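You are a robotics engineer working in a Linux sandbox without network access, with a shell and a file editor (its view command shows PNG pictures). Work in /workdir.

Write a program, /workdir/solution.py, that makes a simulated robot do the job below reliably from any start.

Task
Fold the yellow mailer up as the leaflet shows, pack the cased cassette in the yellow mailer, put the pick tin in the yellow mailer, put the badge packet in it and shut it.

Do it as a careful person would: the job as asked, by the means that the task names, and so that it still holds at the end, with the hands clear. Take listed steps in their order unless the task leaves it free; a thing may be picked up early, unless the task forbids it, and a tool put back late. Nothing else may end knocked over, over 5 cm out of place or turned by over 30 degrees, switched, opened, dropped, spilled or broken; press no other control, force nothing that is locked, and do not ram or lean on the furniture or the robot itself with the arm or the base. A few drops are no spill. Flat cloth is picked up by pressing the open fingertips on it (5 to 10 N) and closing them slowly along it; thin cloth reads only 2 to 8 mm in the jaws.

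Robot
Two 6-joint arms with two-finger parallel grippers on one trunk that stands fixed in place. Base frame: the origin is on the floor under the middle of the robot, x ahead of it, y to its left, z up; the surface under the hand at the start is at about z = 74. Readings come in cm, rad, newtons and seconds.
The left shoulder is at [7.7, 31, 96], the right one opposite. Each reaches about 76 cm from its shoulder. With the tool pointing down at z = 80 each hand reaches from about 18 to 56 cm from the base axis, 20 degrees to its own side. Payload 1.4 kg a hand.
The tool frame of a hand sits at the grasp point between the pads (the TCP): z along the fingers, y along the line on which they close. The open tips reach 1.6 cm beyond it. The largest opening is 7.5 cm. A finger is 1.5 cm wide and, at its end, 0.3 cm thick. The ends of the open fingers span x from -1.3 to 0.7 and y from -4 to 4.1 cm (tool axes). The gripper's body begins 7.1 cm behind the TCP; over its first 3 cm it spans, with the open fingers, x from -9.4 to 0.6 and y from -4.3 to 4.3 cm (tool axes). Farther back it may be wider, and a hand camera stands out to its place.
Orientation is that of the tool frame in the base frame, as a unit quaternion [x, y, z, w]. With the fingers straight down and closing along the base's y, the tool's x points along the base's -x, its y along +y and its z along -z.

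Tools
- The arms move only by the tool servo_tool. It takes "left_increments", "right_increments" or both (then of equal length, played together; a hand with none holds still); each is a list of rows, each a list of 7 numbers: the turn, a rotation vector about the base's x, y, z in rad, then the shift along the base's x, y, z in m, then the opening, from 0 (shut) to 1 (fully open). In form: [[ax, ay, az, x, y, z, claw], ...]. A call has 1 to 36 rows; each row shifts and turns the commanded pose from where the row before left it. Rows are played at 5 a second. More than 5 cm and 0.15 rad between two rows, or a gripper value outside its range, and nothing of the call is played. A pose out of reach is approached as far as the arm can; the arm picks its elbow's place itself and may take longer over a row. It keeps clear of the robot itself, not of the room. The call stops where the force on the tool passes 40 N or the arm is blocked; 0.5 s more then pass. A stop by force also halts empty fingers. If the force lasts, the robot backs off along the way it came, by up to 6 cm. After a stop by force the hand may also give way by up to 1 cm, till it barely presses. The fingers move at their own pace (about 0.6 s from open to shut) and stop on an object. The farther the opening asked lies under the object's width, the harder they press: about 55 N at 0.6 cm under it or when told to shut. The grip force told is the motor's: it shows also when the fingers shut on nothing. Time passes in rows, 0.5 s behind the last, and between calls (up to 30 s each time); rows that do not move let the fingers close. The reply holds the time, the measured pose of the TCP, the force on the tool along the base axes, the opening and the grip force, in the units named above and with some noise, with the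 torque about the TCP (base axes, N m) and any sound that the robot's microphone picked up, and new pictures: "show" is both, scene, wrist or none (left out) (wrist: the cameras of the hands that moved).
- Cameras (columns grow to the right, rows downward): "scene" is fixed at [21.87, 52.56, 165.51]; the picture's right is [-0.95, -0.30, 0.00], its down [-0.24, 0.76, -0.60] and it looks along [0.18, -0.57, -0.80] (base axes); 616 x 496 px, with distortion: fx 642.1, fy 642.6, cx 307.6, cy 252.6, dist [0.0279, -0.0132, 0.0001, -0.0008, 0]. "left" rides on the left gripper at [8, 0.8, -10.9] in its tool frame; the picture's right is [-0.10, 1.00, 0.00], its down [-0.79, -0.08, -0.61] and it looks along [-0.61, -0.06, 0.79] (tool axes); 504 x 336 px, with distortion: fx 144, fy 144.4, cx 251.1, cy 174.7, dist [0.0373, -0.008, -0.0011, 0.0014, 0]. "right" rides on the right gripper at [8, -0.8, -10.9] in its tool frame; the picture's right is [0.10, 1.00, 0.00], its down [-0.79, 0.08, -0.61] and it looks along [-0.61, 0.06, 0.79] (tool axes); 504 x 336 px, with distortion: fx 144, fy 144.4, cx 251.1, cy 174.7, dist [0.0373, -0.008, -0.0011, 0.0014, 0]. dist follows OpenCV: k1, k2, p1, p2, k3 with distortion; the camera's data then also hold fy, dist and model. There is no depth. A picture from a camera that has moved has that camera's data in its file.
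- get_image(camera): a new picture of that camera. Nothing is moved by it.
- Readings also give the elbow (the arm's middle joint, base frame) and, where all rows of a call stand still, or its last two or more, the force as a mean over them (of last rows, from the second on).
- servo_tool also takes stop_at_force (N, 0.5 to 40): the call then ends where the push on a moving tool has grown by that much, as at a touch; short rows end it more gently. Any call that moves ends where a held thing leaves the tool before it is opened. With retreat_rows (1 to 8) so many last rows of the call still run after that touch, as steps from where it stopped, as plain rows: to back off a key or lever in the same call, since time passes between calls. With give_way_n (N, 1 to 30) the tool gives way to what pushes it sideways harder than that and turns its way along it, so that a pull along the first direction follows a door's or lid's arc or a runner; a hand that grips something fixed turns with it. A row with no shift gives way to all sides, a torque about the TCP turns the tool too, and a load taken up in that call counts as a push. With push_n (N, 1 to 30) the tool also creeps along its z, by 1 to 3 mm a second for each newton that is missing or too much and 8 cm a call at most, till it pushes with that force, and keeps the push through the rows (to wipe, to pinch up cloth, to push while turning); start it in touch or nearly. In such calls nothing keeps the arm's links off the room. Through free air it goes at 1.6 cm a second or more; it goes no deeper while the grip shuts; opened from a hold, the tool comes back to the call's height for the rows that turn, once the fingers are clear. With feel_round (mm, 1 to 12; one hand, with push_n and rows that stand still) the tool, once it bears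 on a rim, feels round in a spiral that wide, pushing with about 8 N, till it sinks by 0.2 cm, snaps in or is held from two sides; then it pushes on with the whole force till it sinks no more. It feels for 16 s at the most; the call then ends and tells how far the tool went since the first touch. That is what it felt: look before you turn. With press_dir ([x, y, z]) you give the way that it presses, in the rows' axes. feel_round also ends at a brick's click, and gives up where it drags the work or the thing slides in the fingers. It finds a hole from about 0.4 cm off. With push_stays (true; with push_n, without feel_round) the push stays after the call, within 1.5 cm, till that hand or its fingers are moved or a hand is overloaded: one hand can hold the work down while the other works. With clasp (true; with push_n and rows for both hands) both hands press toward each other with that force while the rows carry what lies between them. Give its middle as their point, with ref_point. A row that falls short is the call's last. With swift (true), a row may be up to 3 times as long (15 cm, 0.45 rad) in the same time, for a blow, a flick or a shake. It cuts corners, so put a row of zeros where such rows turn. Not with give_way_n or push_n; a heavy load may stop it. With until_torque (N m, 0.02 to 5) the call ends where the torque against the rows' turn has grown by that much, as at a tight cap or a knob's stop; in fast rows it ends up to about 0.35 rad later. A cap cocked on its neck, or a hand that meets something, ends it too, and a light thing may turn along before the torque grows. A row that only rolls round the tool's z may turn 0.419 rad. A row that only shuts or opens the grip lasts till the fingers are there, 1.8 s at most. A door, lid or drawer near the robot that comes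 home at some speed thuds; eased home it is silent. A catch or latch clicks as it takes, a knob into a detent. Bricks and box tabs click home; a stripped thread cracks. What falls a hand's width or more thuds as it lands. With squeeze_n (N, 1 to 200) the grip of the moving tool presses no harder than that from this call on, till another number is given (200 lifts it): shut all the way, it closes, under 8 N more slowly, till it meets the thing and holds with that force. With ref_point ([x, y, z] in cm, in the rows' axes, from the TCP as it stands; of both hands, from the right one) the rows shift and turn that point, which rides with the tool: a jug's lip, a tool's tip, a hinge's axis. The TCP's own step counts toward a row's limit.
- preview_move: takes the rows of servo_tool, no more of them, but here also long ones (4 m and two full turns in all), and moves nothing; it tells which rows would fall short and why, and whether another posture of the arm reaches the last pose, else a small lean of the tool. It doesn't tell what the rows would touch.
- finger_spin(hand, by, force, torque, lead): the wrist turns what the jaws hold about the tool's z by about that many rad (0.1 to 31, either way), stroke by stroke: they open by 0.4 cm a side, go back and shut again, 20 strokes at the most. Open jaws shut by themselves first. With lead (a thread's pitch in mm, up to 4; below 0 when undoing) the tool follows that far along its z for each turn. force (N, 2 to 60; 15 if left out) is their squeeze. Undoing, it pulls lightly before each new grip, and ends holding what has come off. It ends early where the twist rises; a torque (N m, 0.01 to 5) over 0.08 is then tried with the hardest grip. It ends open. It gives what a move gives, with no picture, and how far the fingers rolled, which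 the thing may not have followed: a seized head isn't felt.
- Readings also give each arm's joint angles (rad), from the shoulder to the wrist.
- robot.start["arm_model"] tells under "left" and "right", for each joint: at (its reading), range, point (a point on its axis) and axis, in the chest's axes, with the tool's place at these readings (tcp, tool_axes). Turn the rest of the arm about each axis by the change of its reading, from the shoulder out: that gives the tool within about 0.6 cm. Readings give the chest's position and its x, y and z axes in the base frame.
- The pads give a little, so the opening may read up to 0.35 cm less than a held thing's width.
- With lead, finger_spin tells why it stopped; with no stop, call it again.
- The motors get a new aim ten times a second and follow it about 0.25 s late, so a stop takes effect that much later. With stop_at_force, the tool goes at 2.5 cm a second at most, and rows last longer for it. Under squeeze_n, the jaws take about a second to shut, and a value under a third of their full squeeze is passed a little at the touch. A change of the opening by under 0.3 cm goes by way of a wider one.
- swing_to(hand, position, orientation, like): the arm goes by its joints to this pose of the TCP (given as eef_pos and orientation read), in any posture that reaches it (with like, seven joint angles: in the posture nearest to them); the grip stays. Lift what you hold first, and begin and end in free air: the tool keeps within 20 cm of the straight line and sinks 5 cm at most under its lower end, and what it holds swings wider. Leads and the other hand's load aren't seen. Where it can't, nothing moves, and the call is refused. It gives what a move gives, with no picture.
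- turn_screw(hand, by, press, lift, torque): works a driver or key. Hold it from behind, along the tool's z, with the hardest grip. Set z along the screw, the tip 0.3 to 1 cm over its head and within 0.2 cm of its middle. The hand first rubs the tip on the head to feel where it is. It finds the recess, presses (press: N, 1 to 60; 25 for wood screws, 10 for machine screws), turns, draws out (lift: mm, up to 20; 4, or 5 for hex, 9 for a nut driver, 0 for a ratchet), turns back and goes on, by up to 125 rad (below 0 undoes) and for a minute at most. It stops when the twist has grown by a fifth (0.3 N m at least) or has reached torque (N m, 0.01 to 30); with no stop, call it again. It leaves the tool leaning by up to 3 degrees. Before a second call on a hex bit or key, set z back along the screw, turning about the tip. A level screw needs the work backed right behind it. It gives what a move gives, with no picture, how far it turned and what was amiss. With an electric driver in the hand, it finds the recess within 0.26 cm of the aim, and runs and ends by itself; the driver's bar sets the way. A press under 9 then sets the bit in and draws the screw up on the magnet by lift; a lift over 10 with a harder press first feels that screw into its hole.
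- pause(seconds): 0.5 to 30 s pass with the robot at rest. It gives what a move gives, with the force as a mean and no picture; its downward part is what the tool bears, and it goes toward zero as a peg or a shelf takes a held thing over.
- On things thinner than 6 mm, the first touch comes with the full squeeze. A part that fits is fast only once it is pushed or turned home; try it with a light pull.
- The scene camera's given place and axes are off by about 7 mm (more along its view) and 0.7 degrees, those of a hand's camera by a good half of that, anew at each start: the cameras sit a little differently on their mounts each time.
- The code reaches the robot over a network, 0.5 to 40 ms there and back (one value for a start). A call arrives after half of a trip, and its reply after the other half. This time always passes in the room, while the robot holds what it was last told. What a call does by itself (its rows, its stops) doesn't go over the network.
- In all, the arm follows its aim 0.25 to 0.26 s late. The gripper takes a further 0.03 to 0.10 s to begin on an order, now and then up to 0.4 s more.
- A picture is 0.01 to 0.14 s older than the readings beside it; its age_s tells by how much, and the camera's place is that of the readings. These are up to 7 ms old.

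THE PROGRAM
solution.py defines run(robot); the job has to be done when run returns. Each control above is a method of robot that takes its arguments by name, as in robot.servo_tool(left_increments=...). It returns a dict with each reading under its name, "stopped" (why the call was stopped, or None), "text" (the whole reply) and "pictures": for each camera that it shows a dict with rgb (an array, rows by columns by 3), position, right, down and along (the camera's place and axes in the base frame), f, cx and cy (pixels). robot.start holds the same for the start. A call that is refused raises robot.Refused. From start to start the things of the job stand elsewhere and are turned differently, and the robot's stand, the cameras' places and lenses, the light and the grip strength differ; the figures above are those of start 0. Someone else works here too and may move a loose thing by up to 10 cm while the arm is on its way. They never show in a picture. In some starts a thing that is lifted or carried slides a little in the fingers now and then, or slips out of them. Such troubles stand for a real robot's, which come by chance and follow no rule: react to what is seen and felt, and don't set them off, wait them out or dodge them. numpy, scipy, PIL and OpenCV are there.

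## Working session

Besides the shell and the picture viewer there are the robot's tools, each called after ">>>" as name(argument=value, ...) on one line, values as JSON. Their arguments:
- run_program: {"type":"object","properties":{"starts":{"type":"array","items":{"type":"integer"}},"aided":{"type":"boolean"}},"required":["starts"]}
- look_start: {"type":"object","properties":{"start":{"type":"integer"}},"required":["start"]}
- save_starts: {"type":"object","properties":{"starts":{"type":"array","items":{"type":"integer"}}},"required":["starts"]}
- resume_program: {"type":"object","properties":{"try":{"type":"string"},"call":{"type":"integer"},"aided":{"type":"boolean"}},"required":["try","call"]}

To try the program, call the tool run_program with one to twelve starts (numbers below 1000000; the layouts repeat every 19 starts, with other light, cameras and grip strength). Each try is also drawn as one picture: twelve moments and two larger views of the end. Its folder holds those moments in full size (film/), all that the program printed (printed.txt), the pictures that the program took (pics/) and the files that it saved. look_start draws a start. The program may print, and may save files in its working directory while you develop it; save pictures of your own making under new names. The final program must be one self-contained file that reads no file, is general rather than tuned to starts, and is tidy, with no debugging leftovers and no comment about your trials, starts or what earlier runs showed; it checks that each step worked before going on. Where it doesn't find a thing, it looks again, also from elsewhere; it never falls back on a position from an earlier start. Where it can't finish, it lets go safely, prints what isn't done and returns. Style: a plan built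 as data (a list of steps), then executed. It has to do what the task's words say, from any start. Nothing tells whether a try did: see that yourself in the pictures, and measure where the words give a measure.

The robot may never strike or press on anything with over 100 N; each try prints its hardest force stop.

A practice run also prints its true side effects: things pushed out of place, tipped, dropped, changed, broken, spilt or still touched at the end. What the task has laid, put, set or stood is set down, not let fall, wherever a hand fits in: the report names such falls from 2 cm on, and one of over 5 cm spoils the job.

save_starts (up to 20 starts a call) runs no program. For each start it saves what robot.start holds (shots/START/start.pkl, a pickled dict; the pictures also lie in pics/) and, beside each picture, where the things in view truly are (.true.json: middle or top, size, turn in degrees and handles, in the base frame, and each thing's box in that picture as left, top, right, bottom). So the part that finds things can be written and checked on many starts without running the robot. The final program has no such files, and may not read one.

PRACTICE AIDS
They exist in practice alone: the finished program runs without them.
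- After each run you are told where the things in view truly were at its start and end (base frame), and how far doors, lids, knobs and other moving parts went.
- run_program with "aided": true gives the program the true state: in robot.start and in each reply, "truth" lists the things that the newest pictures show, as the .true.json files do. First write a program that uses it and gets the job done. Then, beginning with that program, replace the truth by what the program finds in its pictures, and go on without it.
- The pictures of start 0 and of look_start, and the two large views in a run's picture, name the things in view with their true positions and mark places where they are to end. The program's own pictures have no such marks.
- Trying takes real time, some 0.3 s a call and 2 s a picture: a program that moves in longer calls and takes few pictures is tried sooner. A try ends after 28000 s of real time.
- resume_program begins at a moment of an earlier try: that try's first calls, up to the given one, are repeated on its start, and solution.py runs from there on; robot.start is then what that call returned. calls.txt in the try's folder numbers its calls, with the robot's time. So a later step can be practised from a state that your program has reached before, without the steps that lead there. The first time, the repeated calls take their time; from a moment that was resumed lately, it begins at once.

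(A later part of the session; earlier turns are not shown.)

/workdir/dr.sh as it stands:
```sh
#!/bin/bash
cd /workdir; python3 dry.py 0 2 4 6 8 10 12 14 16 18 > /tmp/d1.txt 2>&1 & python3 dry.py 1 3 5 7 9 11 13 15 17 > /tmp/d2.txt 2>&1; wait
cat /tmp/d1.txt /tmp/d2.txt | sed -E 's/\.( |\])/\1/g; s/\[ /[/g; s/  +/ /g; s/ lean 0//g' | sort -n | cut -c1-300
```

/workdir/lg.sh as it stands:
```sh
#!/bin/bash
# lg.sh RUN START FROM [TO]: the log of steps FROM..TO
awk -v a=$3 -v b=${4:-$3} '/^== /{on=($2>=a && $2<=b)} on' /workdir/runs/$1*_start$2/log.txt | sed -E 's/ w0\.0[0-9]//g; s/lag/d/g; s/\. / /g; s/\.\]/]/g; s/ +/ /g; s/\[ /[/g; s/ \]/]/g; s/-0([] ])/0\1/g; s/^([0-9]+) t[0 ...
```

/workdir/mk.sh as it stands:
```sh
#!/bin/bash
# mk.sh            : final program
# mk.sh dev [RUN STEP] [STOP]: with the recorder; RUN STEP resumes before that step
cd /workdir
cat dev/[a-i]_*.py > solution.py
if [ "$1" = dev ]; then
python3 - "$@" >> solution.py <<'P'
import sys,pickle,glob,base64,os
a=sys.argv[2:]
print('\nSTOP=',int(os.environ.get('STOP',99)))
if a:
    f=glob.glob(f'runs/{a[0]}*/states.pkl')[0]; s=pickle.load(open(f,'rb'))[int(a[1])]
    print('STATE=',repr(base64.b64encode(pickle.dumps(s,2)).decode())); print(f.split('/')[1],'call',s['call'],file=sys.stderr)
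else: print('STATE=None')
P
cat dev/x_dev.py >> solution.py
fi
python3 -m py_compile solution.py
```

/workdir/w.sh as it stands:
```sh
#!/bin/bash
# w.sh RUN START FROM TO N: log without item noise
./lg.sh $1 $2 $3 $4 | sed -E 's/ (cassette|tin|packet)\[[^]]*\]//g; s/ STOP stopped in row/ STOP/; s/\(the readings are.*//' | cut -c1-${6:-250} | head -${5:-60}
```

```bash
cd /workdir && ./w.sh 089 159 12 12 40 220; ./w.sh 089 159 15 17 110 200 | grep -vE '^[0-9]+ [0-9]+>18[23]' | cut -c1-200
```

```text
== 12 stand the front wall up call 237 t 296
238 1672 R[13.9 0.2 13.9] d[0.1 -0.1 0.1] F[-1 1 1] w3.02 L[-12.5 -9.8 13.1] d[0.5 -0.2 -0.1] F[-3 -2 -2] w4.04 M[38.9 -6.3 74.1 -89 0]
239 1673 L[-8.9 -11.9 5.5] d[0.4 -0.2 0] F[-3 -1 4] w4.04
 LOOK0 pics..3 ok 0.78/722 0.4s M[40.2 -6.1 74 -89.6] err[1.3 0.2 -0.6] fw=22(22)
243 1678 L[-5.4 -10.1 2.4] d[0.4 0.1 0.1] F[-2 -1 3] w4.04
244 1680 L[-4.5 -7.9 5.4] d[-0.5 -0.8 -1.1] F[0 0 1] w0.25 | fw=52 M[40 -7.2 74.7 -89 4]
245 1684 L[-4.8 -6.8 4.7] d[-0.3 -1 -1] F[0 -5 4] w0.25 | fw=123 bw=40 M[34.9 -7.1 74.3 -90 1]
 LOOK1 pics..6 ok 0.83/575 0.3s M[36.2 -6.8 74.1 -90.4] err[1.3 0.3 -0.4] fw=121(123)
249 1689>1026 R[4.4 3.2 1.8] d[0.2 -0.1 -0.3] F[-2 4 0] w1.52
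250 1689>1028 R[4.3 3.3 0.1] d[0.3 -0.3 -1.9] F[2 -4 11] w1.52
251 1689>1028 R[4.3 3.3 0.1] d[0.3 -0.3 -2.2] F[1 -4 13] w1.52
252 1691 L[-5.1 -0.2 3.1] d[0.2 2.2 -1.5] F[-1 2 7] w3.89 g3 (rF[2 -3 12]) | rfe=-7 lfe=-7 fw=139 bw=32
253 1693 L[-5.1 0.1 2.7] d[0.2 2.3 -2.6] F[-8 -9 16] w3.85 g2 (rF[1 -3 12]) | rfe=-20 lfe=-20 fw=144
254 1694>286 (rF[1 -3 13]) (lF[-4 -5 11])
255 1696 L[-8.3 -5.8 9.8] d[0.2 -0.1 0.3] F[2 2 -1] w3.86 (rF[2 -3 13]) | rfe=-9 lfe=-9 fw=86
256 1700>1063 L[-21.5 -2.3 17.3] d[0.1 0 0.1] F[0 0 0] w3.95 (rF[1 -3 13])
 LOOK2 pics..9 ok 0.83/533 1.0s M[36.3 -6.6 74.1 -90.8] err[1.2 0.3 0.2] fw=84(86) rfe=-2(-9) lfe=-12(-9)
== 15 roll the left wall in call 293 t 390
294 1563>1026 L[-16.7 -1.9 1.7] d[0.2 -0.1 -0.1] F[-1 1 3] w7.50
295 1563>1028 L[-16.6 -1.8 0.2] d[0.2 -0.1 -1.3] F[-2 -4 14] w7.50
296 1571>965 R[16.5 0 10.3] d[0 -0.1 0.1] F[0 3 -2] w7.48 (lF[-3 -3 14])
297 1744>1573 R[9.3 8.4 12.3] d[-0.2 -0.1 -0.2] F[0 -3 0] w3.03 (lF[-2 -4 13])
 LOOK7 pics..24 ok 0.86/597 0.3s M[36.8 -6.6 74 -91.1] err[1.2 0.3 -0.1] 
301 1744>1575 R[9.1 8.4 5.6] d[-0.1 -0.3 -0.4] F[2 -5 2] w3.03 (lF[-3 -3 14])
302 1744>1576 R[9.1 8.4 5.6] d[0 -0.2 -0.5] F[1 -1 1] w0.19 (lF[-1 -3 15])
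303 1745>965 L[-16.7 -2.3 7.1] d[0.3 0.2 0.4] F[0 2 -3] w7.50
304 1866>1747 R[8.9 3.1 5.3] d[0 -0.6 -0.8] F[1 -1 5] w0.20 | rbe=82 M[36 -6.4 74.4 -88 2]
 LOOK8 pics..27 ok 0.77/575 0.3s M[37.1 -6 74.1 -88.2] err[1.1 0.4 -0.2] bw=93(92) rbe=90(82)
308 1812>1782 R[10.3 2.8 5.1] d[0 -0.6 -0.4] F[1 0 -1] w0.22 L[-26.7 0.5 8.8] d[0.2 0.1 0.2] F[2 -3 0] | row=8 bw=90 M[35.7 -6.5 75.4 -88 8]
309 1812>1783 L[-22.5 0.8 1.2] d[0.6 -0.3 0.2] F[-2 -1 2]
310 1812>1784 R[9.9 2.8 5.1] d[-0.4 -0.6 -0.4] F[2 0 0] w0.22 L[-19.8 0.4 4.6] d[0.5 0.1 0.6] F[-1 2 2] | row=1 low=22 lwt=10 liw=9 M[35.8 -7.1 74.2 -87 0]
311 1812>1785 L[-9.7 0.7 10.7] d[0.4 -0.1 0.2] F[-1 -1 1] | low=82 lwt=6 liw=5
 LOOK9 pics..30 ok 0.81/611 0.3s M[36.7 -6.9 74 -86.7] err[1.1 0.3 -0.7] low=82(82)
315 1867>1817 L[-8.7 1 8.3] d[0 -0.4 -0.4] F[0 3 -2] w6.13 | rbe=86 low=90 lwt=36 liw=14
316 1867>1818 L[-7.5 1.2 4.2] d[-0.9 -0.7 -0.7] F[-1 0 2] w5.66 | lwt=99 liw=35
318 274>2252 R[9.7 3 5.4] d[-0.1 0 0] F[1 0 0] w0.21
319 274>2252 L[-8.8 1.7 3.8] d[0.1 -0.1 0] F[2 3 0] w1.62 g4
325 274>2252 R[9.3 2.9 5.5] d[0 0 0] F[0 0 0] w0.21
326 274>2252 L[-8.8 1.5 1.5] d[0 0 0] F[0 0 0] w0.98 g1
332 1875>1842 L[-9.2 0.6 1.9] d[0.3 -0.1 0.7] F[-2 -2 -2] w1.03 g4 M[34.8 -7.1 74.4 -82 2]
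333 1875>1848 L[-9.1 0.6 2.8] d[0.2 0 0.3] F[2 2 1] w2.50
334 1876>1858 L[-9.1 0.5 2.8] d[0.2 0.1 0.2] F[1 1 0] w3.25
335 1876>1859 L[-9.8 -1.5 9.9] d[0.2 0 0.3] F[1 -1 -4] w3.25
336 1860>1063 L[-22.2 -1.3 16.6] d[0 0.1 0.2] F[1 -1 -1] w4.01
337 1878>1589 R[8.5 2.5 5.1] d[0.1 -0.3 -0.2] F[1 0 1] w3.02
338 1878>1590 R[8.8 -0.8 10.1] d[0.2 -0.2 0] F[2 0 -1] w3.02
339 1879>1063 R[19.8 -3.8 17.2] d[0 0.1 0] F[0 -4 -2] w3.99
 LOOK10 pics..33 ok 0.84/858 0.3s M[36.2 -6.9 73.8 -83.1] err[1.3 0.2 -0.1] bw=90(90)
== 16 roll the right wall in call 342 t 449
343 1869>1762 L[-9 2.2 11.2] d[0.1 0.3 -0.1] F[-1 0 0] w3.35
344 1869>1763 L[-8.7 2.6 4.5] d[-0.3 -0.1 -0.3] F[-1 0 1] w3.35
345 1869>1764 L[-8.8 2.6 4.5] d[-0.2 -0.1 -0.3] F[-1 -1 0] w0.87 g51 | bw=87 M[34.9 -7.5 74.2 -83 0]
346 1870>1900 L[-8.9 4.1 4.5] d[-0.5 -0.1 -0.1] F[1 1 0] w0.87 g51 M[35.1 -7 74.2 -90 0]
 LOOK11 pics..36 ok 0.90/487 0.2s M[36.4 -6.7 74 -90.8] err[1.3 0.3 -0.8] 
350 1812>1782 R[26.5 0.6 9.2] d[0 0 -0.1] F[0 0 1] L[-10 2.6 4.5] d[-0.3 -0.1 -0.2] F[0 1 4] w0.87 g51 M[35.1 -6.7 75.6 -90 9]
351 1812>1783 R[22.5 0.9 1.4] d[-0.7 -0.3 0] F[2 0 2]
352 1812>1784 R[19.7 0.8 5] d[-0.4 -0.2 0.3] F[0 -1 1] L[-9.9 2.4 4.5] d[0.2 0.1 -0.1] F[-3 -2 1] w0.87 g51 | row=24 rwt=10 riw=9 M[35.1 -6 74.2 -90 0]
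353 1812>1785 R[9.6 0.6 10.6] d[-0.3 0 0.3] F[2 -1 -1] | row=83 rwt=5 riw=4
 LOOK12 pics..39 ok 0.84/415 0.3s M[36.3 -5.5 74.1 -89.8] err[1.1 0.5 0.2] row=83(83)
357 1872>1817 R[8.7 0.9 8.1] d[0 -0.3 -0.3] F[2 1 -1] w6.23 | row=90 rwt=40 riw=14
358 1872>1818 R[7.4 1.3 4.1] d[1 -0.7 -0.5] F[-1 0 2] w5.64 | rwt=98 riw=36
359 1873>1858 L[-8.7 2.8 4.3] d[0.2 0 -0.2] F[-2 -1 0] w3.17
360 1873>1859 L[-9.5 0.9 11.3] d[0.1 -0.1 0.1] F[3 2 -1] w3.17
361 1860>1063 L[-20.6 -1.8 17.1] d[0.1 -0.2 0] F[1 -1 0] w3.95
 LOOK13 pics..42 ok 0.75/593 0.2s M[36.5 -5.9 74 -90.3] err[1.2 0.2 -1.3] riw=41(35)
366 274>2252 R[7.8 1.9 3.4] d[0.1 0 0.1] F[0 0 0] w1.48 g5 | rwt=81 !heard: click, click
367 274>2252 L[-21.1 -2.4 17] d[0 0 0] F[1 0 1] w3.95 | riw=98
373 1875>1842 R[9.3 0.1 2.1] d[-0.4 0.4 0.4] F[-1 0 -3] w0.94 g2 M[34.4 -6.5 74.6 -90 2]
374 1875>1848 R[9 0.5 2.9] d[-0.1 0 0.2] F[-1 1 -1] w2.48 M[34.5 -6.4 74.1 -90 0]
375 1876>1858 R[9 0.5 2.9] d[-0.1 0 0.2] F[-1 1 -2] w3.15
376 1876>1859 R[9.8 -1.5 9.9] d[-0.2 0.1 0.2] F[-1 0 -2] w3.15
377 1860>1063 R[20.9 -2.6 17.1] d[0.2 0.2 0.1] F[0 0 0] w3.94
 LOOK14 pics..45 ok 0.79/782 0.3s M[35.7 -6.2 73.8 -91.2] err[1.2 0.2 -1.2] bw=84(85)
== 17 set the box in the middle call 380 t 493
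 LOOK15 pics..48 ok 0.79/784 0.2s M[35.7 -6.2 73.8 -91.2] err[1.2 0.2 -1.2] 
384 1896>1762 L[-9.2 2.6 11.1] d[0.3 0 -0.1] F[-1 0 1] w3.34 | rbe=90
385 1896>1763 L[-8.9 2.7 3.8] d[0 -0.2 -0.3] F[3 2 0] w3.34
386 1896>1764 L[-8.8 2.6 3.7] d[-0.1 -0.1 -0.2] F[0 1 1] w0.87 g51
387 1906>1900 L[-12 6.3 3.7] d[-0.2 0.3 -0.1] F[0 0 0] w0.87 g51 M[38.2 -3.7 74.2 -90 1]
388 1907>1858 L[-8.7 2.2 3.6] d[-0.2 0.3 -0.1] F[1 -1 1] w3.16 | lwt=87
389 1907>1859 L[-9.6 0.6 10.5] d[-0.1 0 0.2] F[1 1 -1] w3.16
390 1860>1063 L[-20.8 -6.1 16.8] d[-0.2 0.1 0.2] F[1 -1 -1] w3.98
 LOOK16 pics..51 ok 0.81/820 0.2s M[39.6 -3.4 73.8 -89.8] err[1.4 0.3 0.2] 
# stopped before 18 t 505.3
```

```bash
cd /workdir && ./dr.sh 2>&1 | tail -22 | cut -c1-200; ./mk.sh dev
```

```text
0 x 20.5 1783 real mid -6 [3cas [45 -39]->[36 -39]] [3tin [65 20]->[60 17] lean 40] [7cas [36 -39]->[49 -36]] 
1 x 30.5 1741 real mid 2 [3cas [44 -31]->[37 -32]] [7cas [37 -32]->[55 -27]] 
2 x 30.0 1900 real DRAW[69 10] mid -6 [3cas [56 -41]->[37 -40] lean 15] [3tin [47 21]->[37 26]] [3pac [63 12]->[60 14] lean 40] [7cas [37 -41]->[51 -38]] 
3 x 16.0 1777 real mid -6 [3pac [37 21]->[51 25]] [3tin [40 9]->[58 17]] 3:room l -4.8
4 x 15.0 1799 real mid -6 [3cas [52 -38]->[32 -39] lean 15] [3pac [28 20]->[51 25]] [3tin [49 8]->[56 17] lean 15] [7cas [33 -39]->[49 -38]] 
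5 x 21.5 1706 real mid -6 [3pac [51 20]->[51 26]] [7cas [35 -38]->[52 -36]] 
6 x 17.75 1779 real mid -4 [3cas [50 -36]->[34 -38]] [3tin [27 22]->[28 30]] [7cas [34 -38]->[48 -34]] 
7 x 27.0 1753 real mid -6 [3tin [45 19]->[33 26]] [3pac [34 5]->[58 20]] 
8 x 30.0 1739 real mid 2 [3cas [57 -31]->[36 -32] lean 30] [7cas [37 -32]->[55 -27]] 
9 x 25.0 1716 real mid -6 [3pac [42 17]->[31 26]] [3tin [51 10]->[58 21] lean 15] 
10 x 15.5 1760 real mid 2 [3cas [44 -30]->[31 -30]] [3pac [34 33]->[34 33]] [7cas [31 -30]->[49 -30]] 
11 x 22.0 1828 real mid -4 [3cas [49 -35]->[36 -36]] [3tin [42 25]->[43 27]] [3pac [33 21]->[30 26]] [7cas [36 -36]->[52 -33]] 
12 x 20.0 1726 real mid -4 [3cas [41 -32]->[27 -33]] [7cas [25 -33]->[52 -33]] 
13 x 18.0 1736 real mid 0 [3pac [22 34]->[24 32] lean 20] [3tin [50 20]->[55 27]] 
14 x 30.5 1836 real DRAW[70 14] mid -4 [3pac [51 26]->[51 27]] [3tin [62 14]->[59 18] lean 40] [7cas [47 -42]->[49 -42]] 
15 x 22.5 1718 real mid 2 [3pac [39 22]->[30 32]] [3tin [56 13]->[59 21] lean 30] 
16 x 30.0 1702 real mid -6 [3tin [47 17]->[37 26]] [3pac [38 5]->[59 22] lean 15] 
17 x 15.824605713641132 1742 real mid 0 [3pac [33 25]->[52 30]] [3tin [21 13]->[54 20] lean 20] 
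18 x 16.5 1704 real mid -4 [3tin [38 18]->[52 27]] [3pac [51 8]->[56 17] lean 15] 
```

>>> run_program(starts=[178,179,180,183,184,185,186,187,188,189,190,191], aided=true)

```text
start 178: the program ran to its end; ended at 718 s after 617 calls; force stops 1, the hardest at 40 N; side effects: none; picture: runs/090_start178/film.png
truly, at the start (base frame, cm): yellow mailer middle [44.4, -14.5, 74.1], turned -124.0 degrees; cased cassette middle [45.0, -46.0, 77.4], turned -12.0 degrees; yellow mailer inside top [44.7, -14.7, 74.3], turned -124.0 degrees; pick tin middle [44.7, 19.3, 74.8], turned -133.0 degrees; badge packet middle [33.5, 5.5, 74.8], turned -17.0 degrees; yellow mailer right wall top middle [34.9, -28.6, 74.1], turned to 0.0 degrees (shut 90.0, open 0.0); yellow mailer right inner wall middle [32.7, -31.8, 74.1], turned to 0.0 degrees (shut 90.0, open 0.0); yellow mailer right front ear middle [30.1, -18.8, 74.1], turned to -0.0 degrees (shut 90.0, open 0.0); yellow mailer right outer wall middle [37.1, -25.3, 74.1], turned to -0.0 degrees (shut 90.0, open 0.0); yellow mailer right back ear middle [45.7, -29.4, 74.1], turned to 0.0 degrees (shut 90.0, open 0.0); yellow mailer front wall middle [36.5, -9.2, 74.1], turned to -0.0 degrees (shut 90.0, open 0.0); yellow mailer left front ear middle [43.2, 0.4, 74.1], turned to -0.0 degrees (shut 90.0, open 0.0); yellow mailer back wall middle [52.3, -19.9, 74.1], turned to -0.0 degrees (shut 90.0, open 0.0); yellow mailer right lid wing middle [53.9, -34.2, 74.1], turned to 0.0 degrees (shut 90.0, open 0.0); yellow mailer left outer wall middle [51.7, -3.7, 74.1], turned to -0.0 degrees (shut 90.0, open 0.0); yellow mailer left wall top middle [54.0, -0.5, 74.1], turned to 0.0 degrees (shut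 90.0, open 0.0)
truly, at the end (base frame, cm): yellow mailer left wall top middle [36.5, 7.4, 81.5], turned to 86.1 degrees (shut 90.0, open 0.0); yellow mailer right wall top middle [36.6, -10.6, 81.5], turned to 87.9 degrees (shut 90.0, open 0.0); yellow mailer left front ear middle [32.9, 7.4, 77.9], turned to 89.5 degrees (shut 90.0, open 0.0); yellow mailer left outer wall middle [36.5, 7.8, 77.8], turned to 89.6 degrees (shut 90.0, open 0.0); yellow mailer left lid wing middle [37.4, 6.7, 78.6], turned to 89.2 degrees (shut 90.0, open 0.0); yellow mailer left inner wall middle [36.5, 7.1, 77.9], turned to 93.4 degrees (shut 90.0, open 0.0); yellow mailer right front ear middle [33.0, -10.6, 77.9], turned to 89.5 degrees (shut 90.0, open 0.0); yellow mailer right outer wall middle [36.6, -10.9, 77.8], turned to 89.6 degrees (shut 90.0, open 0.0); yellow mailer right inner wall middle [36.6, -10.2, 77.9], turned to 91.6 degrees (shut 90.0, open 0.0); yellow mailer right lid wing middle [37.5, -9.8, 78.6], turned to 89.0 degrees (shut 90.0, open 0.0); purple plug middle [38.4, 31.1, 74.6], turned 0.0 degrees; yellow mailer lid middle [37.4, -1.6, 81.3], turned to 96.4 degrees (shut 90.0, open 0.0); blue plug middle [35.4, 32.7, 74.6], turned 0.0 degrees; yellow mailer tuck flap middle [31.3, -1.6, 77.9], turned to 82.4 degrees (shut 90.0, open 0.0); yellow mailer front wall middle [30.3, -1.6, 77.8], turned to 84.0 degrees (shut 90.0, open 0.0); yellow plug middle [32.4, 36.8, 74.6], turned 0.0 degrees
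truly, parts that move: yellow mailer right wall top turns from 90 (shut) to 0 (open) degrees: 0 at the start, -0.2 to 97.2 on the way, 87.9 at the end; yellow mailer right inner wall turns from 90 (shut) to 0 (open) degrees: 0 at the start, -0.1 to 116.6 on the way, 91.6 at the end; yellow mailer right front ear turns from 90 (shut) to 0 (open) degrees: -0 at the start, -19.8 to 164.6 on the way, 89.5 at the end; yellow mailer right outer wall turns from 90 (shut) to 0 (open) degrees: -0 at the start, -0.4 to 90.4 on the way, 89.6 at the end; yellow mailer right back ear turns from 90 (shut) to 0 (open) degrees: 0 at the start, 0 to 172 on the way, 89.5 at the end; yellow mailer front wall turns from 90 (shut) to 0 (open) degrees: -0 at the start, -0 to 143.8 on the way, 84 at the end; yellow mailer left front ear turns from 90 (shut) to 0 (open) degrees: -0 at the start, -19.8 to 165.4 on the way, 89.5 at the end; yellow mailer back wall turns from 90 (shut) to 0 (open) degrees: -0 at the start, -0 to 92.3 on the way, 85 at the end
Trouble (make room for folding): the left fingers read 0.0 cm.
Not yet done: make room for folding.
Not yet done: square the blank up.
Not yet done: square the blank up.
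Trouble (square the blank up): the arms stopped in row 2 (left hand): the force on the tool passed its limit at 40 N (the readings are from after the stop); the commanded pose is now the measured one.
Not yet done: square the blank up.
ALL DONE t 718.1

start 179: the program ran to its end; ended at 694 s after 581 calls; force stops 0; side effects: none; picture: runs/090_start179/film.png
truly, at the start (base frame, cm): yellow mailer middle [45.3, 2.0, 74.1], turned -57.0 degrees; cased cassette middle [58.2, -30.9, 77.4], turned -14.0 degrees; yellow mailer inside top [45.7, 2.2, 74.3], turned -57.0 degrees; pick tin middle [58.3, 32.5, 74.8], turned 25.0 degrees; badge packet middle [43.7, 35.6, 74.8], turned -179.0 degrees; yellow mailer front wall middle [37.3, -3.1, 74.1], turned to -0.0 degrees (shut 90.0, open 0.0); yellow mailer left inner wall middle [34.0, 19.6, 74.1], turned to 0.0 degrees (shut 90.0, open 0.0); yellow mailer right front ear middle [43.7, -12.9, 74.1], turned to -0.0 degrees (shut 90.0, open 0.0); yellow mailer left wall top middle [36.1, 16.3, 74.1], turned to 0.0 degrees (shut 90.0, open 0.0); yellow mailer left outer wall middle [38.3, 12.9, 74.1], turned to -0.0 degrees (shut 90.0, open 0.0); yellow mailer left back ear middle [46.9, 16.9, 74.1], turned to 0.0 degrees (shut 90.0, open 0.0); yellow mailer left front ear middle [31.1, 6.7, 74.1], turned to -0.0 degrees (shut 90.0, open 0.0); yellow mailer right outer wall middle [52.4, -8.9, 74.1], turned to -0.0 degrees (shut 90.0, open 0.0); yellow mailer left lid wing middle [55.3, 21.5, 74.1], turned to 0.0 degrees (shut 90.0, open 0.0); yellow mailer right wall top middle [54.5, -12.3, 74.1], turned to 0.0 degrees (shut 90.0, open 0.0); yellow mailer right inner wall middle [56.7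, -15.6, 74.1], turned to 0.0 degrees (shut 90.0, open 0.0)
truly, at the end (base frame, cm): yellow mailer left wall top middle [35.8, 6.0, 81.5], turned to 85.8 degrees (shut 90.0, open 0.0); yellow mailer right wall top middle [38.1, -11.9, 81.5], turned to 88.5 degrees (shut 90.0, open 0.0); yellow mailer left outer wall middle [35.8, 6.3, 77.8], turned to 89.6 degrees (shut 90.0, open 0.0); yellow mailer left lid wing middle [36.8, 5.3, 78.6], turned to 89.2 degrees (shut 90.0, open 0.0); yellow mailer left inner wall middle [35.9, 5.6, 77.9], turned to 93.6 degrees (shut 90.0, open 0.0); yellow mailer right front ear middle [34.6, -12.3, 77.9], turned to 89.5 degrees (shut 90.0, open 0.0); yellow mailer left front ear middle [32.3, 5.6, 77.9], turned to 89.5 degrees (shut 90.0, open 0.0); yellow mailer right outer wall middle [38.1, -12.2, 77.8], turned to 89.6 degrees (shut 90.0, open 0.0); yellow mailer right inner wall middle [38.0, -11.5, 77.9], turned to 91.1 degrees (shut 90.0, open 0.0); yellow mailer right lid wing middle [38.9, -11.0, 78.6], turned to 89.0 degrees (shut 90.0, open 0.0); yellow mailer lid middle [37.8, -2.8, 81.3], turned to 96.6 degrees (shut 90.0, open 0.0); yellow mailer tuck flap middle [31.7, -3.6, 77.9], turned to 82.3 degrees (shut 90.0, open 0.0); yellow mailer front wall middle [30.8, -3.7, 77.8], turned to 85.5 degrees (shut 90.0, open 0.0); yellow mailer back wall middle [43.2, -2.2, 77.8], turned to 84.7 degrees (shut 90.0, open 0.0); purple plug middle [43.4, 46.1, 74.6], turned 0.0 degrees; blue plug middle [40.4, 47.7, 74.6], turned 0.0 degrees
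truly, parts that move: yellow mailer front wall turns from 90 (shut) to 0 (open) degrees: -0 at the start, -0 to 143.5 on the way, 85.5 at the end; yellow mailer left inner wall turns from 90 (shut) to 0 (open) degrees: 0 at the start, -0.2 to 120 on the way, 93.6 at the end; yellow mailer right front ear turns from 90 (shut) to 0 (open) degrees: -0 at the start, -19.3 to 162.7 on the way, 89.5 at the end; yellow mailer left wall top turns from 90 (shut) to 0 (open) degrees: 0 at the start, 0 to 91.1 on the way, 85.8 at the end; yellow mailer left outer wall turns from 90 (shut) to 0 (open) degrees: -0 at the start, -0.1 to 90.4 on the way, 89.6 at the end; yellow mailer left back ear turns from 90 (shut) to 0 (open) degrees: 0 at the start, 0 to 172 on the way, 89.5 at the end; yellow mailer left front ear turns from 90 (shut) to 0 (open) degrees: -0 at the start, -19.3 to 166.8 on the way, 89.5 at the end; yellow mailer right outer wall turns from 90 (shut) to 0 (open) degrees: -0 at the start, -0.2 to 90.4 on the way, 89.6 at the end
Not yet done: square the blank up.
Trouble (shut the lid): the arms fell short with the right hand.
Not yet done: shut the lid.
Trouble (shut the lid): the arms fell short with the right hand.
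Not yet done: shut the lid.
ALL DONE t 693.7

start 180: the program ran to its end; ended at 668 s after 542 calls; force stops 0; side effects: none; picture: runs/090_start180/film.png
truly, at the start (base frame, cm): yellow mailer middle [39.5, -17.7, 74.1], turned -100.0 degrees; cased cassette middle [36.0, -46.9, 77.4], turned 4.0 degrees; yellow mailer inside top [39.9, -17.8, 74.3], turned -100.0 degrees; pick tin middle [51.8, 9.9, 74.8], turned 173.0 degrees; badge packet middle [41.9, 17.4, 74.8], turned 154.0 degrees; yellow mailer right outer wall middle [37.3, -30.5, 74.1], turned to -0.0 degrees (shut 90.0, open 0.0); yellow mailer right front ear middle [28.2, -27.6, 74.1], turned to -0.0 degrees (shut 90.0, open 0.0); yellow mailer right wall top middle [36.6, -34.4, 74.1], turned to 0.0 degrees (shut 90.0, open 0.0); yellow mailer front wall middle [30.1, -16.1, 74.1], turned to -0.0 degrees (shut 90.0, open 0.0); yellow mailer right inner wall middle [36.0, -38.3, 74.1], turned to 0.0 degrees (shut 90.0, open 0.0); yellow mailer left front ear middle [32.1, -4.6, 74.1], turned to -0.0 degrees (shut 90.0, open 0.0); yellow mailer right back ear middle [46.8, -30.7, 74.1], turned to 0.0 degrees (shut 90.0, open 0.0); yellow mailer back wall middle [48.9, -19.3, 74.1], turned to -0.0 degrees (shut 90.0, open 0.0); yellow mailer left wall top middle [42.3, -0.9, 74.1], turned to 0.0 degrees (shut 90.0, open 0.0); yellow mailer left inner wall middle [43.0, 2.9, 74.1], turned to 0.0 degrees (shut 90.0, open 0.0); yellow mailer left outer wall middle [41.6, -4.9, 74.1], turned to -0.0 degrees (shut 90.0, open 0.0)
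truly, at the end (base frame, cm): yellow mailer left wall top middle [38.5, 7.6, 81.5], turned to 86.5 degrees (shut 90.0, open 0.0); yellow mailer right wall top middle [38.5, -10.5, 81.5], turned to 87.4 degrees (shut 90.0, open 0.0); yellow mailer left front ear middle [35.0, 7.6, 77.8], turned to 89.5 degrees (shut 90.0, open 0.0); yellow mailer left outer wall middle [38.5, 7.9, 77.8], turned to 89.6 degrees (shut 90.0, open 0.0); yellow mailer left lid wing middle [39.3, 6.8, 78.6], turned to 89.2 degrees (shut 90.0, open 0.0); yellow mailer left inner wall middle [38.5, 7.2, 77.9], turned to 92.9 degrees (shut 90.0, open 0.0); yellow mailer right front ear middle [35.1, -10.5, 77.8], turned to 89.5 degrees (shut 90.0, open 0.0); yellow mailer right outer wall middle [38.6, -10.8, 77.8], turned to 89.6 degrees (shut 90.0, open 0.0); yellow mailer right inner wall middle [38.5, -10.1, 77.9], turned to 92.1 degrees (shut 90.0, open 0.0); yellow mailer right lid wing middle [39.4, -9.7, 78.6], turned to 89.2 degrees (shut 90.0, open 0.0); purple plug middle [38.4, 31.1, 74.6], turned 0.0 degrees; yellow mailer lid middle [39.3, -1.4, 81.3], turned to 96.4 degrees (shut 90.0, open 0.0); blue plug middle [35.4, 32.7, 74.6], turned 0.0 degrees; yellow mailer tuck flap middle [33.2, -1.5, 77.9], turned to 82.6 degrees (shut 90.0, open 0.0); yellow mailer front wall middle [32.4, -1.5, 77.8], turned to 86.4 degrees (shut 90.0, open 0.0); yellow plug middle [32.4, 36.8, 74.6], turned 0.0 degrees
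truly, parts that move: yellow mailer right outer wall turns from 90 (shut) to 0 (open) degrees: -0 at the start, -0 to 90.4 on the way, 89.6 at the end; yellow mailer right front ear turns from 90 (shut) to 0 (open) degrees: -0 at the start, -25.1 to 163.6 on the way, 89.5 at the end; yellow mailer right wall top turns from 90 (shut) to 0 (open) degrees: 0 at the start, -0.3 to 90.7 on the way, 87.4 at the end; yellow mailer front wall turns from 90 (shut) to 0 (open) degrees: -0 at the start, -0 to 145.7 on the way, 86.4 at the end; yellow mailer right inner wall turns from 90 (shut) to 0 (open) degrees: 0 at the start, -0.1 to 119.9 on the way, 92.1 at the end; yellow mailer left front ear turns from 90 (shut) to 0 (open) degrees: -0 at the start, -25.1 to 164.2 on the way, 89.5 at the end; yellow mailer right back ear turns from 90 (shut) to 0 (open) degrees: 0 at the start, 0 to 172 on the way, 89.5 at the end; yellow mailer back wall turns from 90 (shut) to 0 (open) degrees: -0 at the start, -0 to 92.3 on the way, 84.9 at the end
Trouble (crease the front wall): the arms stopped in row 12 (right hand): the held thing left the tool; the commanded pose is now the measured one.
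Not yet done: crease the front wall.
ALL DONE t 667.9

start 183: the program ran to its end; ended at 625 s after 514 calls; force stops 0; side effects: none; picture: runs/090_start183/film.png
truly, at the start (base frame, cm): yellow mailer middle [34.1, -0.6, 74.1], turned -107.0 degrees; cased cassette middle [41.4, -32.4, 77.4], turned -41.0 degrees; yellow mailer inside top [34.5, -0.8, 74.3], turned -107.0 degrees; pick tin middle [59.6, 20.8, 74.8], turned 5.0 degrees; badge packet middle [48.0, 32.3, 74.8], turned 97.0 degrees; yellow mailer right outer wall middle [30.2, -13.1, 74.1], turned to -0.0 degrees (shut 90.0, open 0.0); yellow mailer right back ear middle [39.6, -14.6, 74.1], turned to 0.0 degrees (shut 90.0, open 0.0); yellow mailer right wall top middle [29.1, -16.9, 74.1], turned to 0.0 degrees (shut 90.0, open 0.0); yellow mailer right front ear middle [21.7, -9.0, 74.1], turned to -0.0 degrees (shut 90.0, open 0.0); yellow mailer back wall middle [43.2, -3.5, 74.1], turned to -0.0 degrees (shut 90.0, open 0.0); yellow mailer front wall middle [25.0, 2.2, 74.1], turned to -0.0 degrees (shut 90.0, open 0.0); yellow mailer right inner wall middle [27.9, -20.6, 74.1], turned to 0.0 degrees (shut 90.0, open 0.0); red plug middle [24.4, 52.1, 74.6], turned 0.0 degrees; yellow plug middle [27.4, 51.8, 74.6], turned 0.0 degrees; blue plug middle [30.4, 47.7, 74.6], turned 0.0 degrees; yellow mailer right lid wing middle [48.9, -16.7, 74.1], turned to 0.0 degrees (shut 90.0, open 0.0)
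truly, at the end (base frame, cm): yellow mailer middle [37.9, -1.5, 74.1], turned -90.0 degrees; yellow mailer left wall top middle [37.9, 7.5, 81.5], turned to 85.8 degrees (shut 90.0, open 0.0); yellow mailer left front ear middle [34.3, 7.5, 77.9], turned to 89.5 degrees (shut 90.0, open 0.0); yellow mailer right wall top middle [37.9, -10.6, 81.5], turned to 87.9 degrees (shut 90.0, open 0.0); yellow mailer left outer wall middle [37.9, 7.8, 77.8], turned to 89.6 degrees (shut 90.0, open 0.0); yellow mailer left lid wing middle [38.7, 6.7, 78.6], turned to 89.2 degrees (shut 90.0, open 0.0); yellow mailer left inner wall middle [37.9, 7.1, 77.9], turned to 93.6 degrees (shut 90.0, open 0.0); yellow mailer right front ear middle [34.3, -10.5, 77.9], turned to 89.5 degrees (shut 90.0, open 0.0); yellow mailer right outer wall middle [37.9, -10.9, 77.8], turned to 89.6 degrees (shut 90.0, open 0.0); yellow mailer right inner wall middle [37.9, -10.2, 77.9], turned to 91.5 degrees (shut 90.0, open 0.0); yellow mailer right lid wing middle [38.8, -9.8, 78.6], turned to 89.2 degrees (shut 90.0, open 0.0); yellow mailer right back ear middle [41.4, -10.5, 77.9], turned to 89.5 degrees (shut 90.0, open 0.0); yellow mailer lid middle [38.7, -1.5, 81.3], turned to 96.5 degrees (shut 90.0, open 0.0); yellow mailer tuck flap middle [32.6, -1.5, 77.9], turned to 82.4 degrees (shut 90.0, open 0.0); yellow mailer front wall middle [31.7, -1.5, 77.8], turned to 85.3 degrees (shut 90.0, open 0.0); yellow mailer back wall middle [44.1, -1.5, 77.8], turned to 84.8 degrees (shut 90.0, open 0.0)
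truly, parts that move: yellow mailer right outer wall turns from 90 (shut) to 0 (open) degrees: -0 at the start, -0.1 to 90.4 on the way, 89.6 at the end; yellow mailer right back ear turns from 90 (shut) to 0 (open) degrees: 0 at the start, 0 to 172 on the way, 89.5 at the end; yellow mailer right wall top turns from 90 (shut) to 0 (open) degrees: 0 at the start, 0 to 90.9 on the way, 87.9 at the end; yellow mailer right front ear turns from 90 (shut) to 0 (open) degrees: -0 at the start, -24.5 to 165.1 on the way, 89.5 at the end; yellow mailer back wall turns from 90 (shut) to 0 (open) degrees: -0 at the start, -0 to 92.3 on the way, 84.8 at the end; yellow mailer front wall turns from 90 (shut) to 0 (open) degrees: -0 at the start, -0 to 145.5 on the way, 85.3 at the end; yellow mailer right inner wall turns from 90 (shut) to 0 (open) degrees: 0 at the start, -0.1 to 119.3 on the way, 91.5 at the end; yellow mailer right lid wing turns from 90 (shut) to 0 (open) degrees: 0 at the start, 0 to 92.4 on the way, 89.2 at the end
ALL DONE t 625.2

start 184: the program ran to its end; ended at 729 s after 574 calls; force stops 1, the hardest at 45 N; side effects: none; picture: runs/090_start184/film.png
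truly, at the start (base frame, cm): yellow mailer middle [28.2, 2.4, 74.1], turned -107.0 degrees; cased cassette middle [47.6, -38.7, 77.4], turned -3.0 degrees; yellow mailer inside top [28.6, 2.3, 74.3], turned -107.0 degrees; pick tin middle [50.4, 20.3, 74.8], turned -64.0 degrees; badge packet middle [21.9, 33.7, 74.8], turned 34.0 degrees; yellow mailer left inner wall middle [34.4, 22.4, 74.1], turned to 0.0 degrees (shut 90.0, open 0.0); yellow mailer left wall top middle [33.3, 18.6, 74.1], turned to 0.0 degrees (shut 90.0, open 0.0); yellow mailer left outer wall middle [32.1, 14.8, 74.1], turned to -0.0 degrees (shut 90.0, open 0.0); yellow mailer left front ear middle [22.7, 16.3, 74.1], turned to -0.0 degrees (shut 90.0, open 0.0); yellow mailer left back ear middle [40.7, 10.7, 74.1], turned to 0.0 degrees (shut 90.0, open 0.0); yellow mailer right outer wall middle [24.3, -10.0, 74.1], turned to -0.0 degrees (shut 90.0, open 0.0); yellow mailer right wall top middle [23.1, -13.8, 74.1], turned to 0.0 degrees (shut 90.0, open 0.0); yellow mailer right back ear middle [33.7, -11.5, 74.1], turned to 0.0 degrees (shut 90.0, open 0.0); yellow mailer right inner wall middle [22.0, -17.6, 74.1], turned to 0.0 degrees (shut 90.0, open 0.0); yellow mailer right front ear middle [15.7, -5.9, 74.1], turned to -0.0 degrees (shut 90.0, open 0.0); purple plug middle [28.4, 41.1, 74.6], turned 0.0 degrees
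truly, at the end (base frame, cm): yellow mailer left wall top middle [38.0, 8.0, 81.5], turned to 85.2 degrees (shut 90.0, open 0.0); yellow mailer right wall top middle [38.6, -10.1, 81.5], turned to 89.8 degrees (shut 90.0, open 0.0); yellow mailer left front ear middle [34.4, 7.8, 77.9], turned to 89.5 degrees (shut 90.0, open 0.0); yellow mailer left outer wall middle [38.0, 8.3, 77.8], turned to 89.6 degrees (shut 90.0, open 0.0); yellow mailer left lid wing middle [38.9, 7.2, 78.6], turned to 89.2 degrees (shut 90.0, open 0.0); yellow mailer left inner wall middle [38.0, 7.6, 77.9], turned to 94.2 degrees (shut 90.0, open 0.0); yellow mailer right front ear middle [35.0, -10.2, 77.9], turned to 89.5 degrees (shut 90.0, open 0.0); yellow mailer right outer wall middle [38.6, -10.4, 77.8], turned to 89.6 degrees (shut 90.0, open 0.0); yellow mailer right inner wall middle [38.6, -9.7, 77.9], turned to 89.7 degrees (shut 90.0, open 0.0); yellow mailer right lid wing middle [39.4, -9.3, 78.6], turned to 89.2 degrees (shut 90.0, open 0.0); yellow mailer lid middle [39.1, -1.0, 81.3], turned to 96.4 degrees (shut 90.0, open 0.0); yellow mailer tuck flap middle [33.0, -1.2, 77.9], turned to 82.4 degrees (shut 90.0, open 0.0); yellow mailer front wall middle [32.1, -1.2, 77.8], turned to 85.3 degrees (shut 90.0, open 0.0); yellow mailer back wall middle [44.5, -0.8, 77.8], turned to 84.8 degrees (shut 90.0, open 0.0); purple plug middle [28.4, 41.1, 74.6], turned 0.0 degrees; blue plug middle [25.4, 42.7, 74.6], turned 0.0 degrees
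truly, parts that move: yellow mailer left inner wall turns from 90 (shut) to 0 (open) degrees: 0 at the start, 0 to 119 on the way, 94.2 at the end; yellow mailer left wall top turns from 90 (shut) to 0 (open) degrees: 0 at the start, -0.3 to 95.8 on the way, 85.2 at the end; yellow mailer left outer wall turns from 90 (shut) to 0 (open) degrees: -0 at the start, -0.2 to 90.4 on the way, 89.6 at the end; yellow mailer left front ear turns from 90 (shut) to 0 (open) degrees: -0 at the start, -15.1 to 164.2 on the way, 89.5 at the end; yellow mailer left back ear turns from 90 (shut) to 0 (open) degrees: 0 at the start, 0 to 172 on the way, 89.5 at the end; yellow mailer right outer wall turns from 90 (shut) to 0 (open) degrees: -0 at the start, -0.2 to 90.4 on the way, 89.6 at the end; yellow mailer right wall top turns from 90 (shut) to 0 (open) degrees: 0 at the start, -0.2 to 96.7 on the way, 89.8 at the end; yellow mailer right back ear turns from 90 (shut) to 0 (open) degrees: 0 at the start, 0 to 172 on the way, 89.5 at the end
Trouble (make room for folding): the arms fell short with the left hand.
Trouble while letting go: the arms stopped in row 3 (left hand): the force on the tool passed its limit at 45 N (the readings are from after the stop); the commanded pose is now the measured one.
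Not yet done: make room for folding.
Not yet done: stand the front wall up.
Trouble (pack the badge packet): the fingers do not get down beside the badge packet.
Not yet done: pack the badge packet.
ALL DONE t 729.0

start 185: the program ran to its end; ended at 665 s after 560 calls; force stops 0; side effects: none; picture: runs/090_start185/film.png
truly, at the start (base frame, cm): yellow mailer middle [44.2, -7.7, 74.1], turned -109.0 degrees; cased cassette middle [47.1, -42.4, 77.4], turned -21.0 degrees; yellow mailer inside top [44.6, -7.8, 74.3], turned -109.0 degrees; pick tin middle [69.8, 14.3, 74.8], turned 36.0 degrees; badge packet middle [51.2, 26.2, 74.8], turned 70.0 degrees; yellow mailer left front ear middle [39.1, 6.4, 74.1], turned to -0.0 degrees (shut 90.0, open 0.0); yellow mailer front wall middle [35.2, -4.6, 74.1], turned to -0.0 degrees (shut 90.0, open 0.0); yellow mailer right front ear middle [31.5, -15.7, 74.1], turned to -0.0 degrees (shut 90.0, open 0.0); yellow mailer left outer wall middle [48.4, 4.6, 74.1], turned to -0.0 degrees (shut 90.0, open 0.0); yellow mailer left wall top middle [49.7, 8.4, 74.1], turned to 0.0 degrees (shut 90.0, open 0.0); yellow mailer right outer wall middle [40.0, -20.0, 74.1], turned to -0.0 degrees (shut 90.0, open 0.0); yellow mailer left inner wall middle [51.0, 12.1, 74.1], turned to 0.0 degrees (shut 90.0, open 0.0); yellow mailer right wall top middle [38.7, -23.8, 74.1], turned to 0.0 degrees (shut 90.0, open 0.0); yellow mailer right inner wall middle [37.4, -27.5, 74.1], turned to 0.0 degrees (shut 90.0, open 0.0); yellow mailer right back ear middle [49.3, -21.8, 74.1], turned to 0.0 degrees (shut 90.0, open 0.0); yellow mailer left back ear middle [56.9, 0.2, 74.1], turned to 0.0 degrees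 (shut 90.0, open 0.0)
truly, at the end (base frame, cm): yellow mailer left wall top middle [38.3, 7.5, 81.5], turned to 87.2 degrees (shut 90.0, open 0.0); yellow mailer right wall top middle [38.8, -10.5, 81.5], turned to 88.3 degrees (shut 90.0, open 0.0); yellow mailer left front ear middle [34.8, 7.4, 77.8], turned to 89.5 degrees (shut 90.0, open 0.0); yellow mailer left outer wall middle [38.2, 7.8, 77.8], turned to 89.6 degrees (shut 90.0, open 0.0); yellow mailer left lid wing middle [39.2, 6.7, 78.6], turned to 89.2 degrees (shut 90.0, open 0.0); yellow mailer left inner wall middle [38.3, 7.1, 77.9], turned to 92.3 degrees (shut 90.0, open 0.0); yellow mailer right front ear middle [35.4, -10.6, 77.8], turned to 89.5 degrees (shut 90.0, open 0.0); yellow mailer left back ear middle [41.8, 7.6, 77.9], turned to 89.5 degrees (shut 90.0, open 0.0); yellow mailer right outer wall middle [38.9, -10.9, 77.8], turned to 89.6 degrees (shut 90.0, open 0.0); yellow mailer right inner wall middle [38.8, -10.2, 77.9], turned to 91.2 degrees (shut 90.0, open 0.0); yellow mailer right lid wing middle [39.7, -9.7, 78.6], turned to 89.1 degrees (shut 90.0, open 0.0); yellow mailer lid middle [39.4, -1.5, 81.3], turned to 96.4 degrees (shut 90.0, open 0.0); yellow mailer tuck flap middle [33.3, -1.7, 77.9], turned to 82.5 degrees (shut 90.0, open 0.0); yellow mailer front wall middle [32.4, -1.7, 77.8], turned to 86.0 degrees (shut 90.0, open 0.0); yellow mailer back wall middle [44.8, -1.3, 77.8], turned to 84.7 degrees (shut 90.0, open 0.0); purple plug middle [43.4, 36.1, 74.6], turned 0.0 degrees
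truly, parts that move: yellow mailer left front ear turns from 90 (shut) to 0 (open) degrees: -0 at the start, -24.4 to 164.1 on the way, 89.5 at the end; yellow mailer front wall turns from 90 (shut) to 0 (open) degrees: -0 at the start, -0 to 145.4 on the way, 86 at the end; yellow mailer right front ear turns from 90 (shut) to 0 (open) degrees: -0 at the start, -24.4 to 166.9 on the way, 89.5 at the end; yellow mailer left outer wall turns from 90 (shut) to 0 (open) degrees: -0 at the start, -0.1 to 90.4 on the way, 89.6 at the end; yellow mailer left wall top turns from 90 (shut) to 0 (open) degrees: 0 at the start, 0 to 99.1 on the way, 87.2 at the end; yellow mailer right outer wall turns from 90 (shut) to 0 (open) degrees: -0 at the start, -0.1 to 90.4 on the way, 89.6 at the end; yellow mailer left inner wall turns from 90 (shut) to 0 (open) degrees: 0 at the start, -0.1 to 120 on the way, 92.3 at the end; yellow mailer right wall top turns from 90 (shut) to 0 (open) degrees: 0 at the start, -0.4 to 91.4 on the way, 88.3 at the end
Not yet done: square the blank up.
ALL DONE t 665.3

start 186: the program ran to its end; ended at 671 s after 555 calls; force stops 0; side effects: none; picture: runs/090_start186/film.png
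truly, at the start (base frame, cm): yellow mailer middle [36.4, -10.7, 74.1], turned -103.0 degrees; cased cassette middle [51.3, -36.2, 77.4], turned 2.0 degrees; yellow mailer inside top [36.8, -10.8, 74.3], turned -103.0 degrees; pick tin middle [56.3, 12.2, 74.8], turned -24.0 degrees; badge packet middle [38.5, 21.8, 74.8], turned -45.0 degrees; yellow mailer left front ear middle [29.8, 2.7, 74.1], turned to -0.0 degrees (shut 90.0, open 0.0); yellow mailer left wall top middle [40.2, 5.8, 74.1], turned to 0.0 degrees (shut 90.0, open 0.0); yellow mailer left inner wall middle [41.0, 9.7, 74.1], turned to 0.0 degrees (shut 90.0, open 0.0); yellow mailer left outer wall middle [39.3, 1.9, 74.1], turned to -0.0 degrees (shut 90.0, open 0.0); yellow mailer right front ear middle [24.7, -20.0, 74.1], turned to -0.0 degrees (shut 90.0, open 0.0); yellow mailer front wall middle [27.1, -8.6, 74.1], turned to 0.0 degrees (shut 90.0, open 0.0); yellow mailer right outer wall middle [33.5, -23.4, 74.1], turned to -0.0 degrees (shut 90.0, open 0.0); yellow mailer right wall top middle [32.6, -27.3, 74.1], turned to 0.0 degrees (shut 90.0, open 0.0); yellow mailer right back ear middle [43.0, -24.2, 74.1], turned to 0.0 degrees (shut 90.0, open 0.0); yellow mailer right inner wall middle [31.8, -31.1, 74.1], turned to 0.0 degrees (shut 90.0, open 0.0); yellow mailer left back ear middle [48.2, -1.5, 74.1], turned to 0.0 degrees (shut 90.0, open 0.0)
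truly, at the end (base frame, cm): yellow mailer middle [38.5, -1.1, 74.1], turned -88.0 degrees; yellow mailer left wall top middle [38.2, 8.0, 81.5], turned to 85.8 degrees (shut 90.0, open 0.0); yellow mailer left front ear middle [34.7, 7.8, 77.8], turned to 89.5 degrees (shut 90.0, open 0.0); yellow mailer right wall top middle [38.8, -10.1, 81.5], turned to 82.8 degrees (shut 90.0, open 0.0); yellow mailer left outer wall middle [38.2, 8.3, 77.8], turned to 89.6 degrees (shut 90.0, open 0.0); yellow mailer left lid wing middle [39.2, 7.2, 78.6], turned to 89.2 degrees (shut 90.0, open 0.0); yellow mailer left inner wall middle [38.3, 7.6, 77.9], turned to 93.7 degrees (shut 90.0, open 0.0); yellow mailer right front ear middle [35.3, -10.2, 77.8], turned to 89.5 degrees (shut 90.0, open 0.0); yellow mailer right outer wall middle [38.8, -10.4, 77.8], turned to 89.6 degrees (shut 90.0, open 0.0); yellow mailer right inner wall middle [38.8, -9.7, 77.9], turned to 96.6 degrees (shut 90.0, open 0.0); yellow mailer right lid wing middle [39.7, -9.3, 78.6], turned to 89.1 degrees (shut 90.0, open 0.0); yellow mailer right back ear middle [42.4, -10.0, 77.9], turned to 89.5 degrees (shut 90.0, open 0.0); yellow mailer lid middle [39.3, -1.0, 81.3], turned to 96.4 degrees (shut 90.0, open 0.0); yellow mailer tuck flap middle [33.3, -1.2, 77.9], turned to 82.5 degrees (shut 90.0, open 0.0); yellow mailer front wall middle [32.4, -1.2, 77.8], turned to 86.0 degrees (shut 90.0, open 0.0); yellow mailer back wall middle [44.7, -0.9, 77.8], turned to 84.8 degrees (shut 90.0, open 0.0)
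truly, parts that move: yellow mailer left front ear turns from 90 (shut) to 0 (open) degrees: -0 at the start, -27.5 to 164.5 on the way, 89.5 at the end; yellow mailer left wall top turns from 90 (shut) to 0 (open) degrees: 0 at the start, -0.2 to 99.1 on the way, 85.8 at the end; yellow mailer left inner wall turns from 90 (shut) to 0 (open) degrees: 0 at the start, -0.1 to 120.1 on the way, 93.7 at the end; yellow mailer left outer wall turns from 90 (shut) to 0 (open) degrees: -0 at the start, -0.1 to 90.4 on the way, 89.6 at the end; yellow mailer right front ear turns from 90 (shut) to 0 (open) degrees: -0 at the start, -27.5 to 163.8 on the way, 89.5 at the end; yellow mailer front wall turns from 90 (shut) to 0 (open) degrees: 0 at the start, 0 to 146.5 on the way, 86 at the end; yellow mailer right outer wall turns from 90 (shut) to 0 (open) degrees: -0 at the start, -0.2 to 90.3 on the way, 89.6 at the end; yellow mailer right wall top turns from 90 (shut) to 0 (open) degrees: 0 at the start, -0.1 to 90.9 on the way, 82.8 at the end
Not yet done: square the blank up.
ALL DONE t 670.9

start 187: the program ran to its end; ended at 637 s after 539 calls; force stops 0; side effects: none; picture: runs/090_start187/film.png
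truly, at the start (base frame, cm): yellow mailer middle [46.2, -18.3, 74.1], turned -103.0 degrees; cased cassette middle [41.1, -48.4, 77.4], turned 2.0 degrees; yellow mailer inside top [46.6, -18.4, 74.3], turned -103.0 degrees; pick tin middle [46.8, 17.3, 74.8], turned 143.0 degrees; badge packet middle [38.8, 5.0, 74.8], turned 20.0 degrees; yellow mailer left front ear middle [39.7, -4.9, 74.1], turned to -0.0 degrees (shut 90.0, open 0.0); yellow mailer right front ear middle [34.5, -27.6, 74.1], turned to -0.0 degrees (shut 90.0, open 0.0); yellow mailer right outer wall middle [43.3, -31.0, 74.1], turned to -0.0 degrees (shut 90.0, open 0.0); yellow mailer right wall top middle [42.5, -34.9, 74.1], turned to 0.0 degrees (shut 90.0, open 0.0); yellow mailer front wall middle [37.0, -16.2, 74.1], turned to -0.0 degrees (shut 90.0, open 0.0); yellow mailer right inner wall middle [41.6, -38.7, 74.1], turned to 0.0 degrees (shut 90.0, open 0.0); yellow mailer left wall top middle [50.0, -1.7, 74.1], turned to 0.0 degrees (shut 90.0, open 0.0); yellow mailer left inner wall middle [50.9, 2.1, 74.1], turned to 0.0 degrees (shut 90.0, open 0.0); yellow mailer left outer wall middle [49.1, -5.6, 74.1], turned to -0.0 degrees (shut 90.0, open 0.0); yellow mailer right back ear middle [52.8, -31.7, 74.1], turned to 0.0 degrees (shut 90.0, open 0.0); yellow mailer back wall middle [55.6, -20.4, 74.1], turned to -0.0 degrees (shut 90.0, open 0.0)
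truly, at the end (base frame, cm): yellow mailer left wall top middle [38.0, 7.5, 81.5], turned to 86.0 degrees (shut 90.0, open 0.0); yellow mailer right wall top middle [38.4, -10.6, 81.5], turned to 89.4 degrees (shut 90.0, open 0.0); yellow mailer left front ear middle [34.4, 7.3, 77.9], turned to 89.5 degrees (shut 90.0, open 0.0); yellow mailer left outer wall middle [37.9, 7.8, 77.8], turned to 89.6 degrees (shut 90.0, open 0.0); yellow mailer left lid wing middle [38.9, 6.7, 78.5], turned to 89.2 degrees (shut 90.0, open 0.0); yellow mailer left inner wall middle [38.0, 7.1, 77.9], turned to 93.4 degrees (shut 90.0, open 0.0); yellow mailer right front ear middle [34.9, -10.7, 77.9], turned to 89.5 degrees (shut 90.0, open 0.0); yellow mailer right outer wall middle [38.5, -10.9, 77.8], turned to 89.6 degrees (shut 90.0, open 0.0); yellow mailer right inner wall middle [38.4, -10.2, 77.9], turned to 90.1 degrees (shut 90.0, open 0.0); yellow mailer right lid wing middle [39.4, -9.8, 78.5], turned to 89.2 degrees (shut 90.0, open 0.0); yellow mailer lid middle [39.0, -1.5, 81.3], turned to 97.1 degrees (shut 90.0, open 0.0); blue plug middle [40.4, 32.7, 74.6], turned 0.0 degrees; purple plug middle [43.4, 31.1, 74.6], turned 0.0 degrees; yellow mailer tuck flap middle [33.0, -1.7, 77.8], turned to 81.8 degrees (shut 90.0, open 0.0); yellow mailer front wall middle [32.0, -1.7, 77.8], turned to 85.6 degrees (shut 90.0, open 0.0); yellow plug middle [37.4, 36.8, 74.6], turned 0.0 degrees
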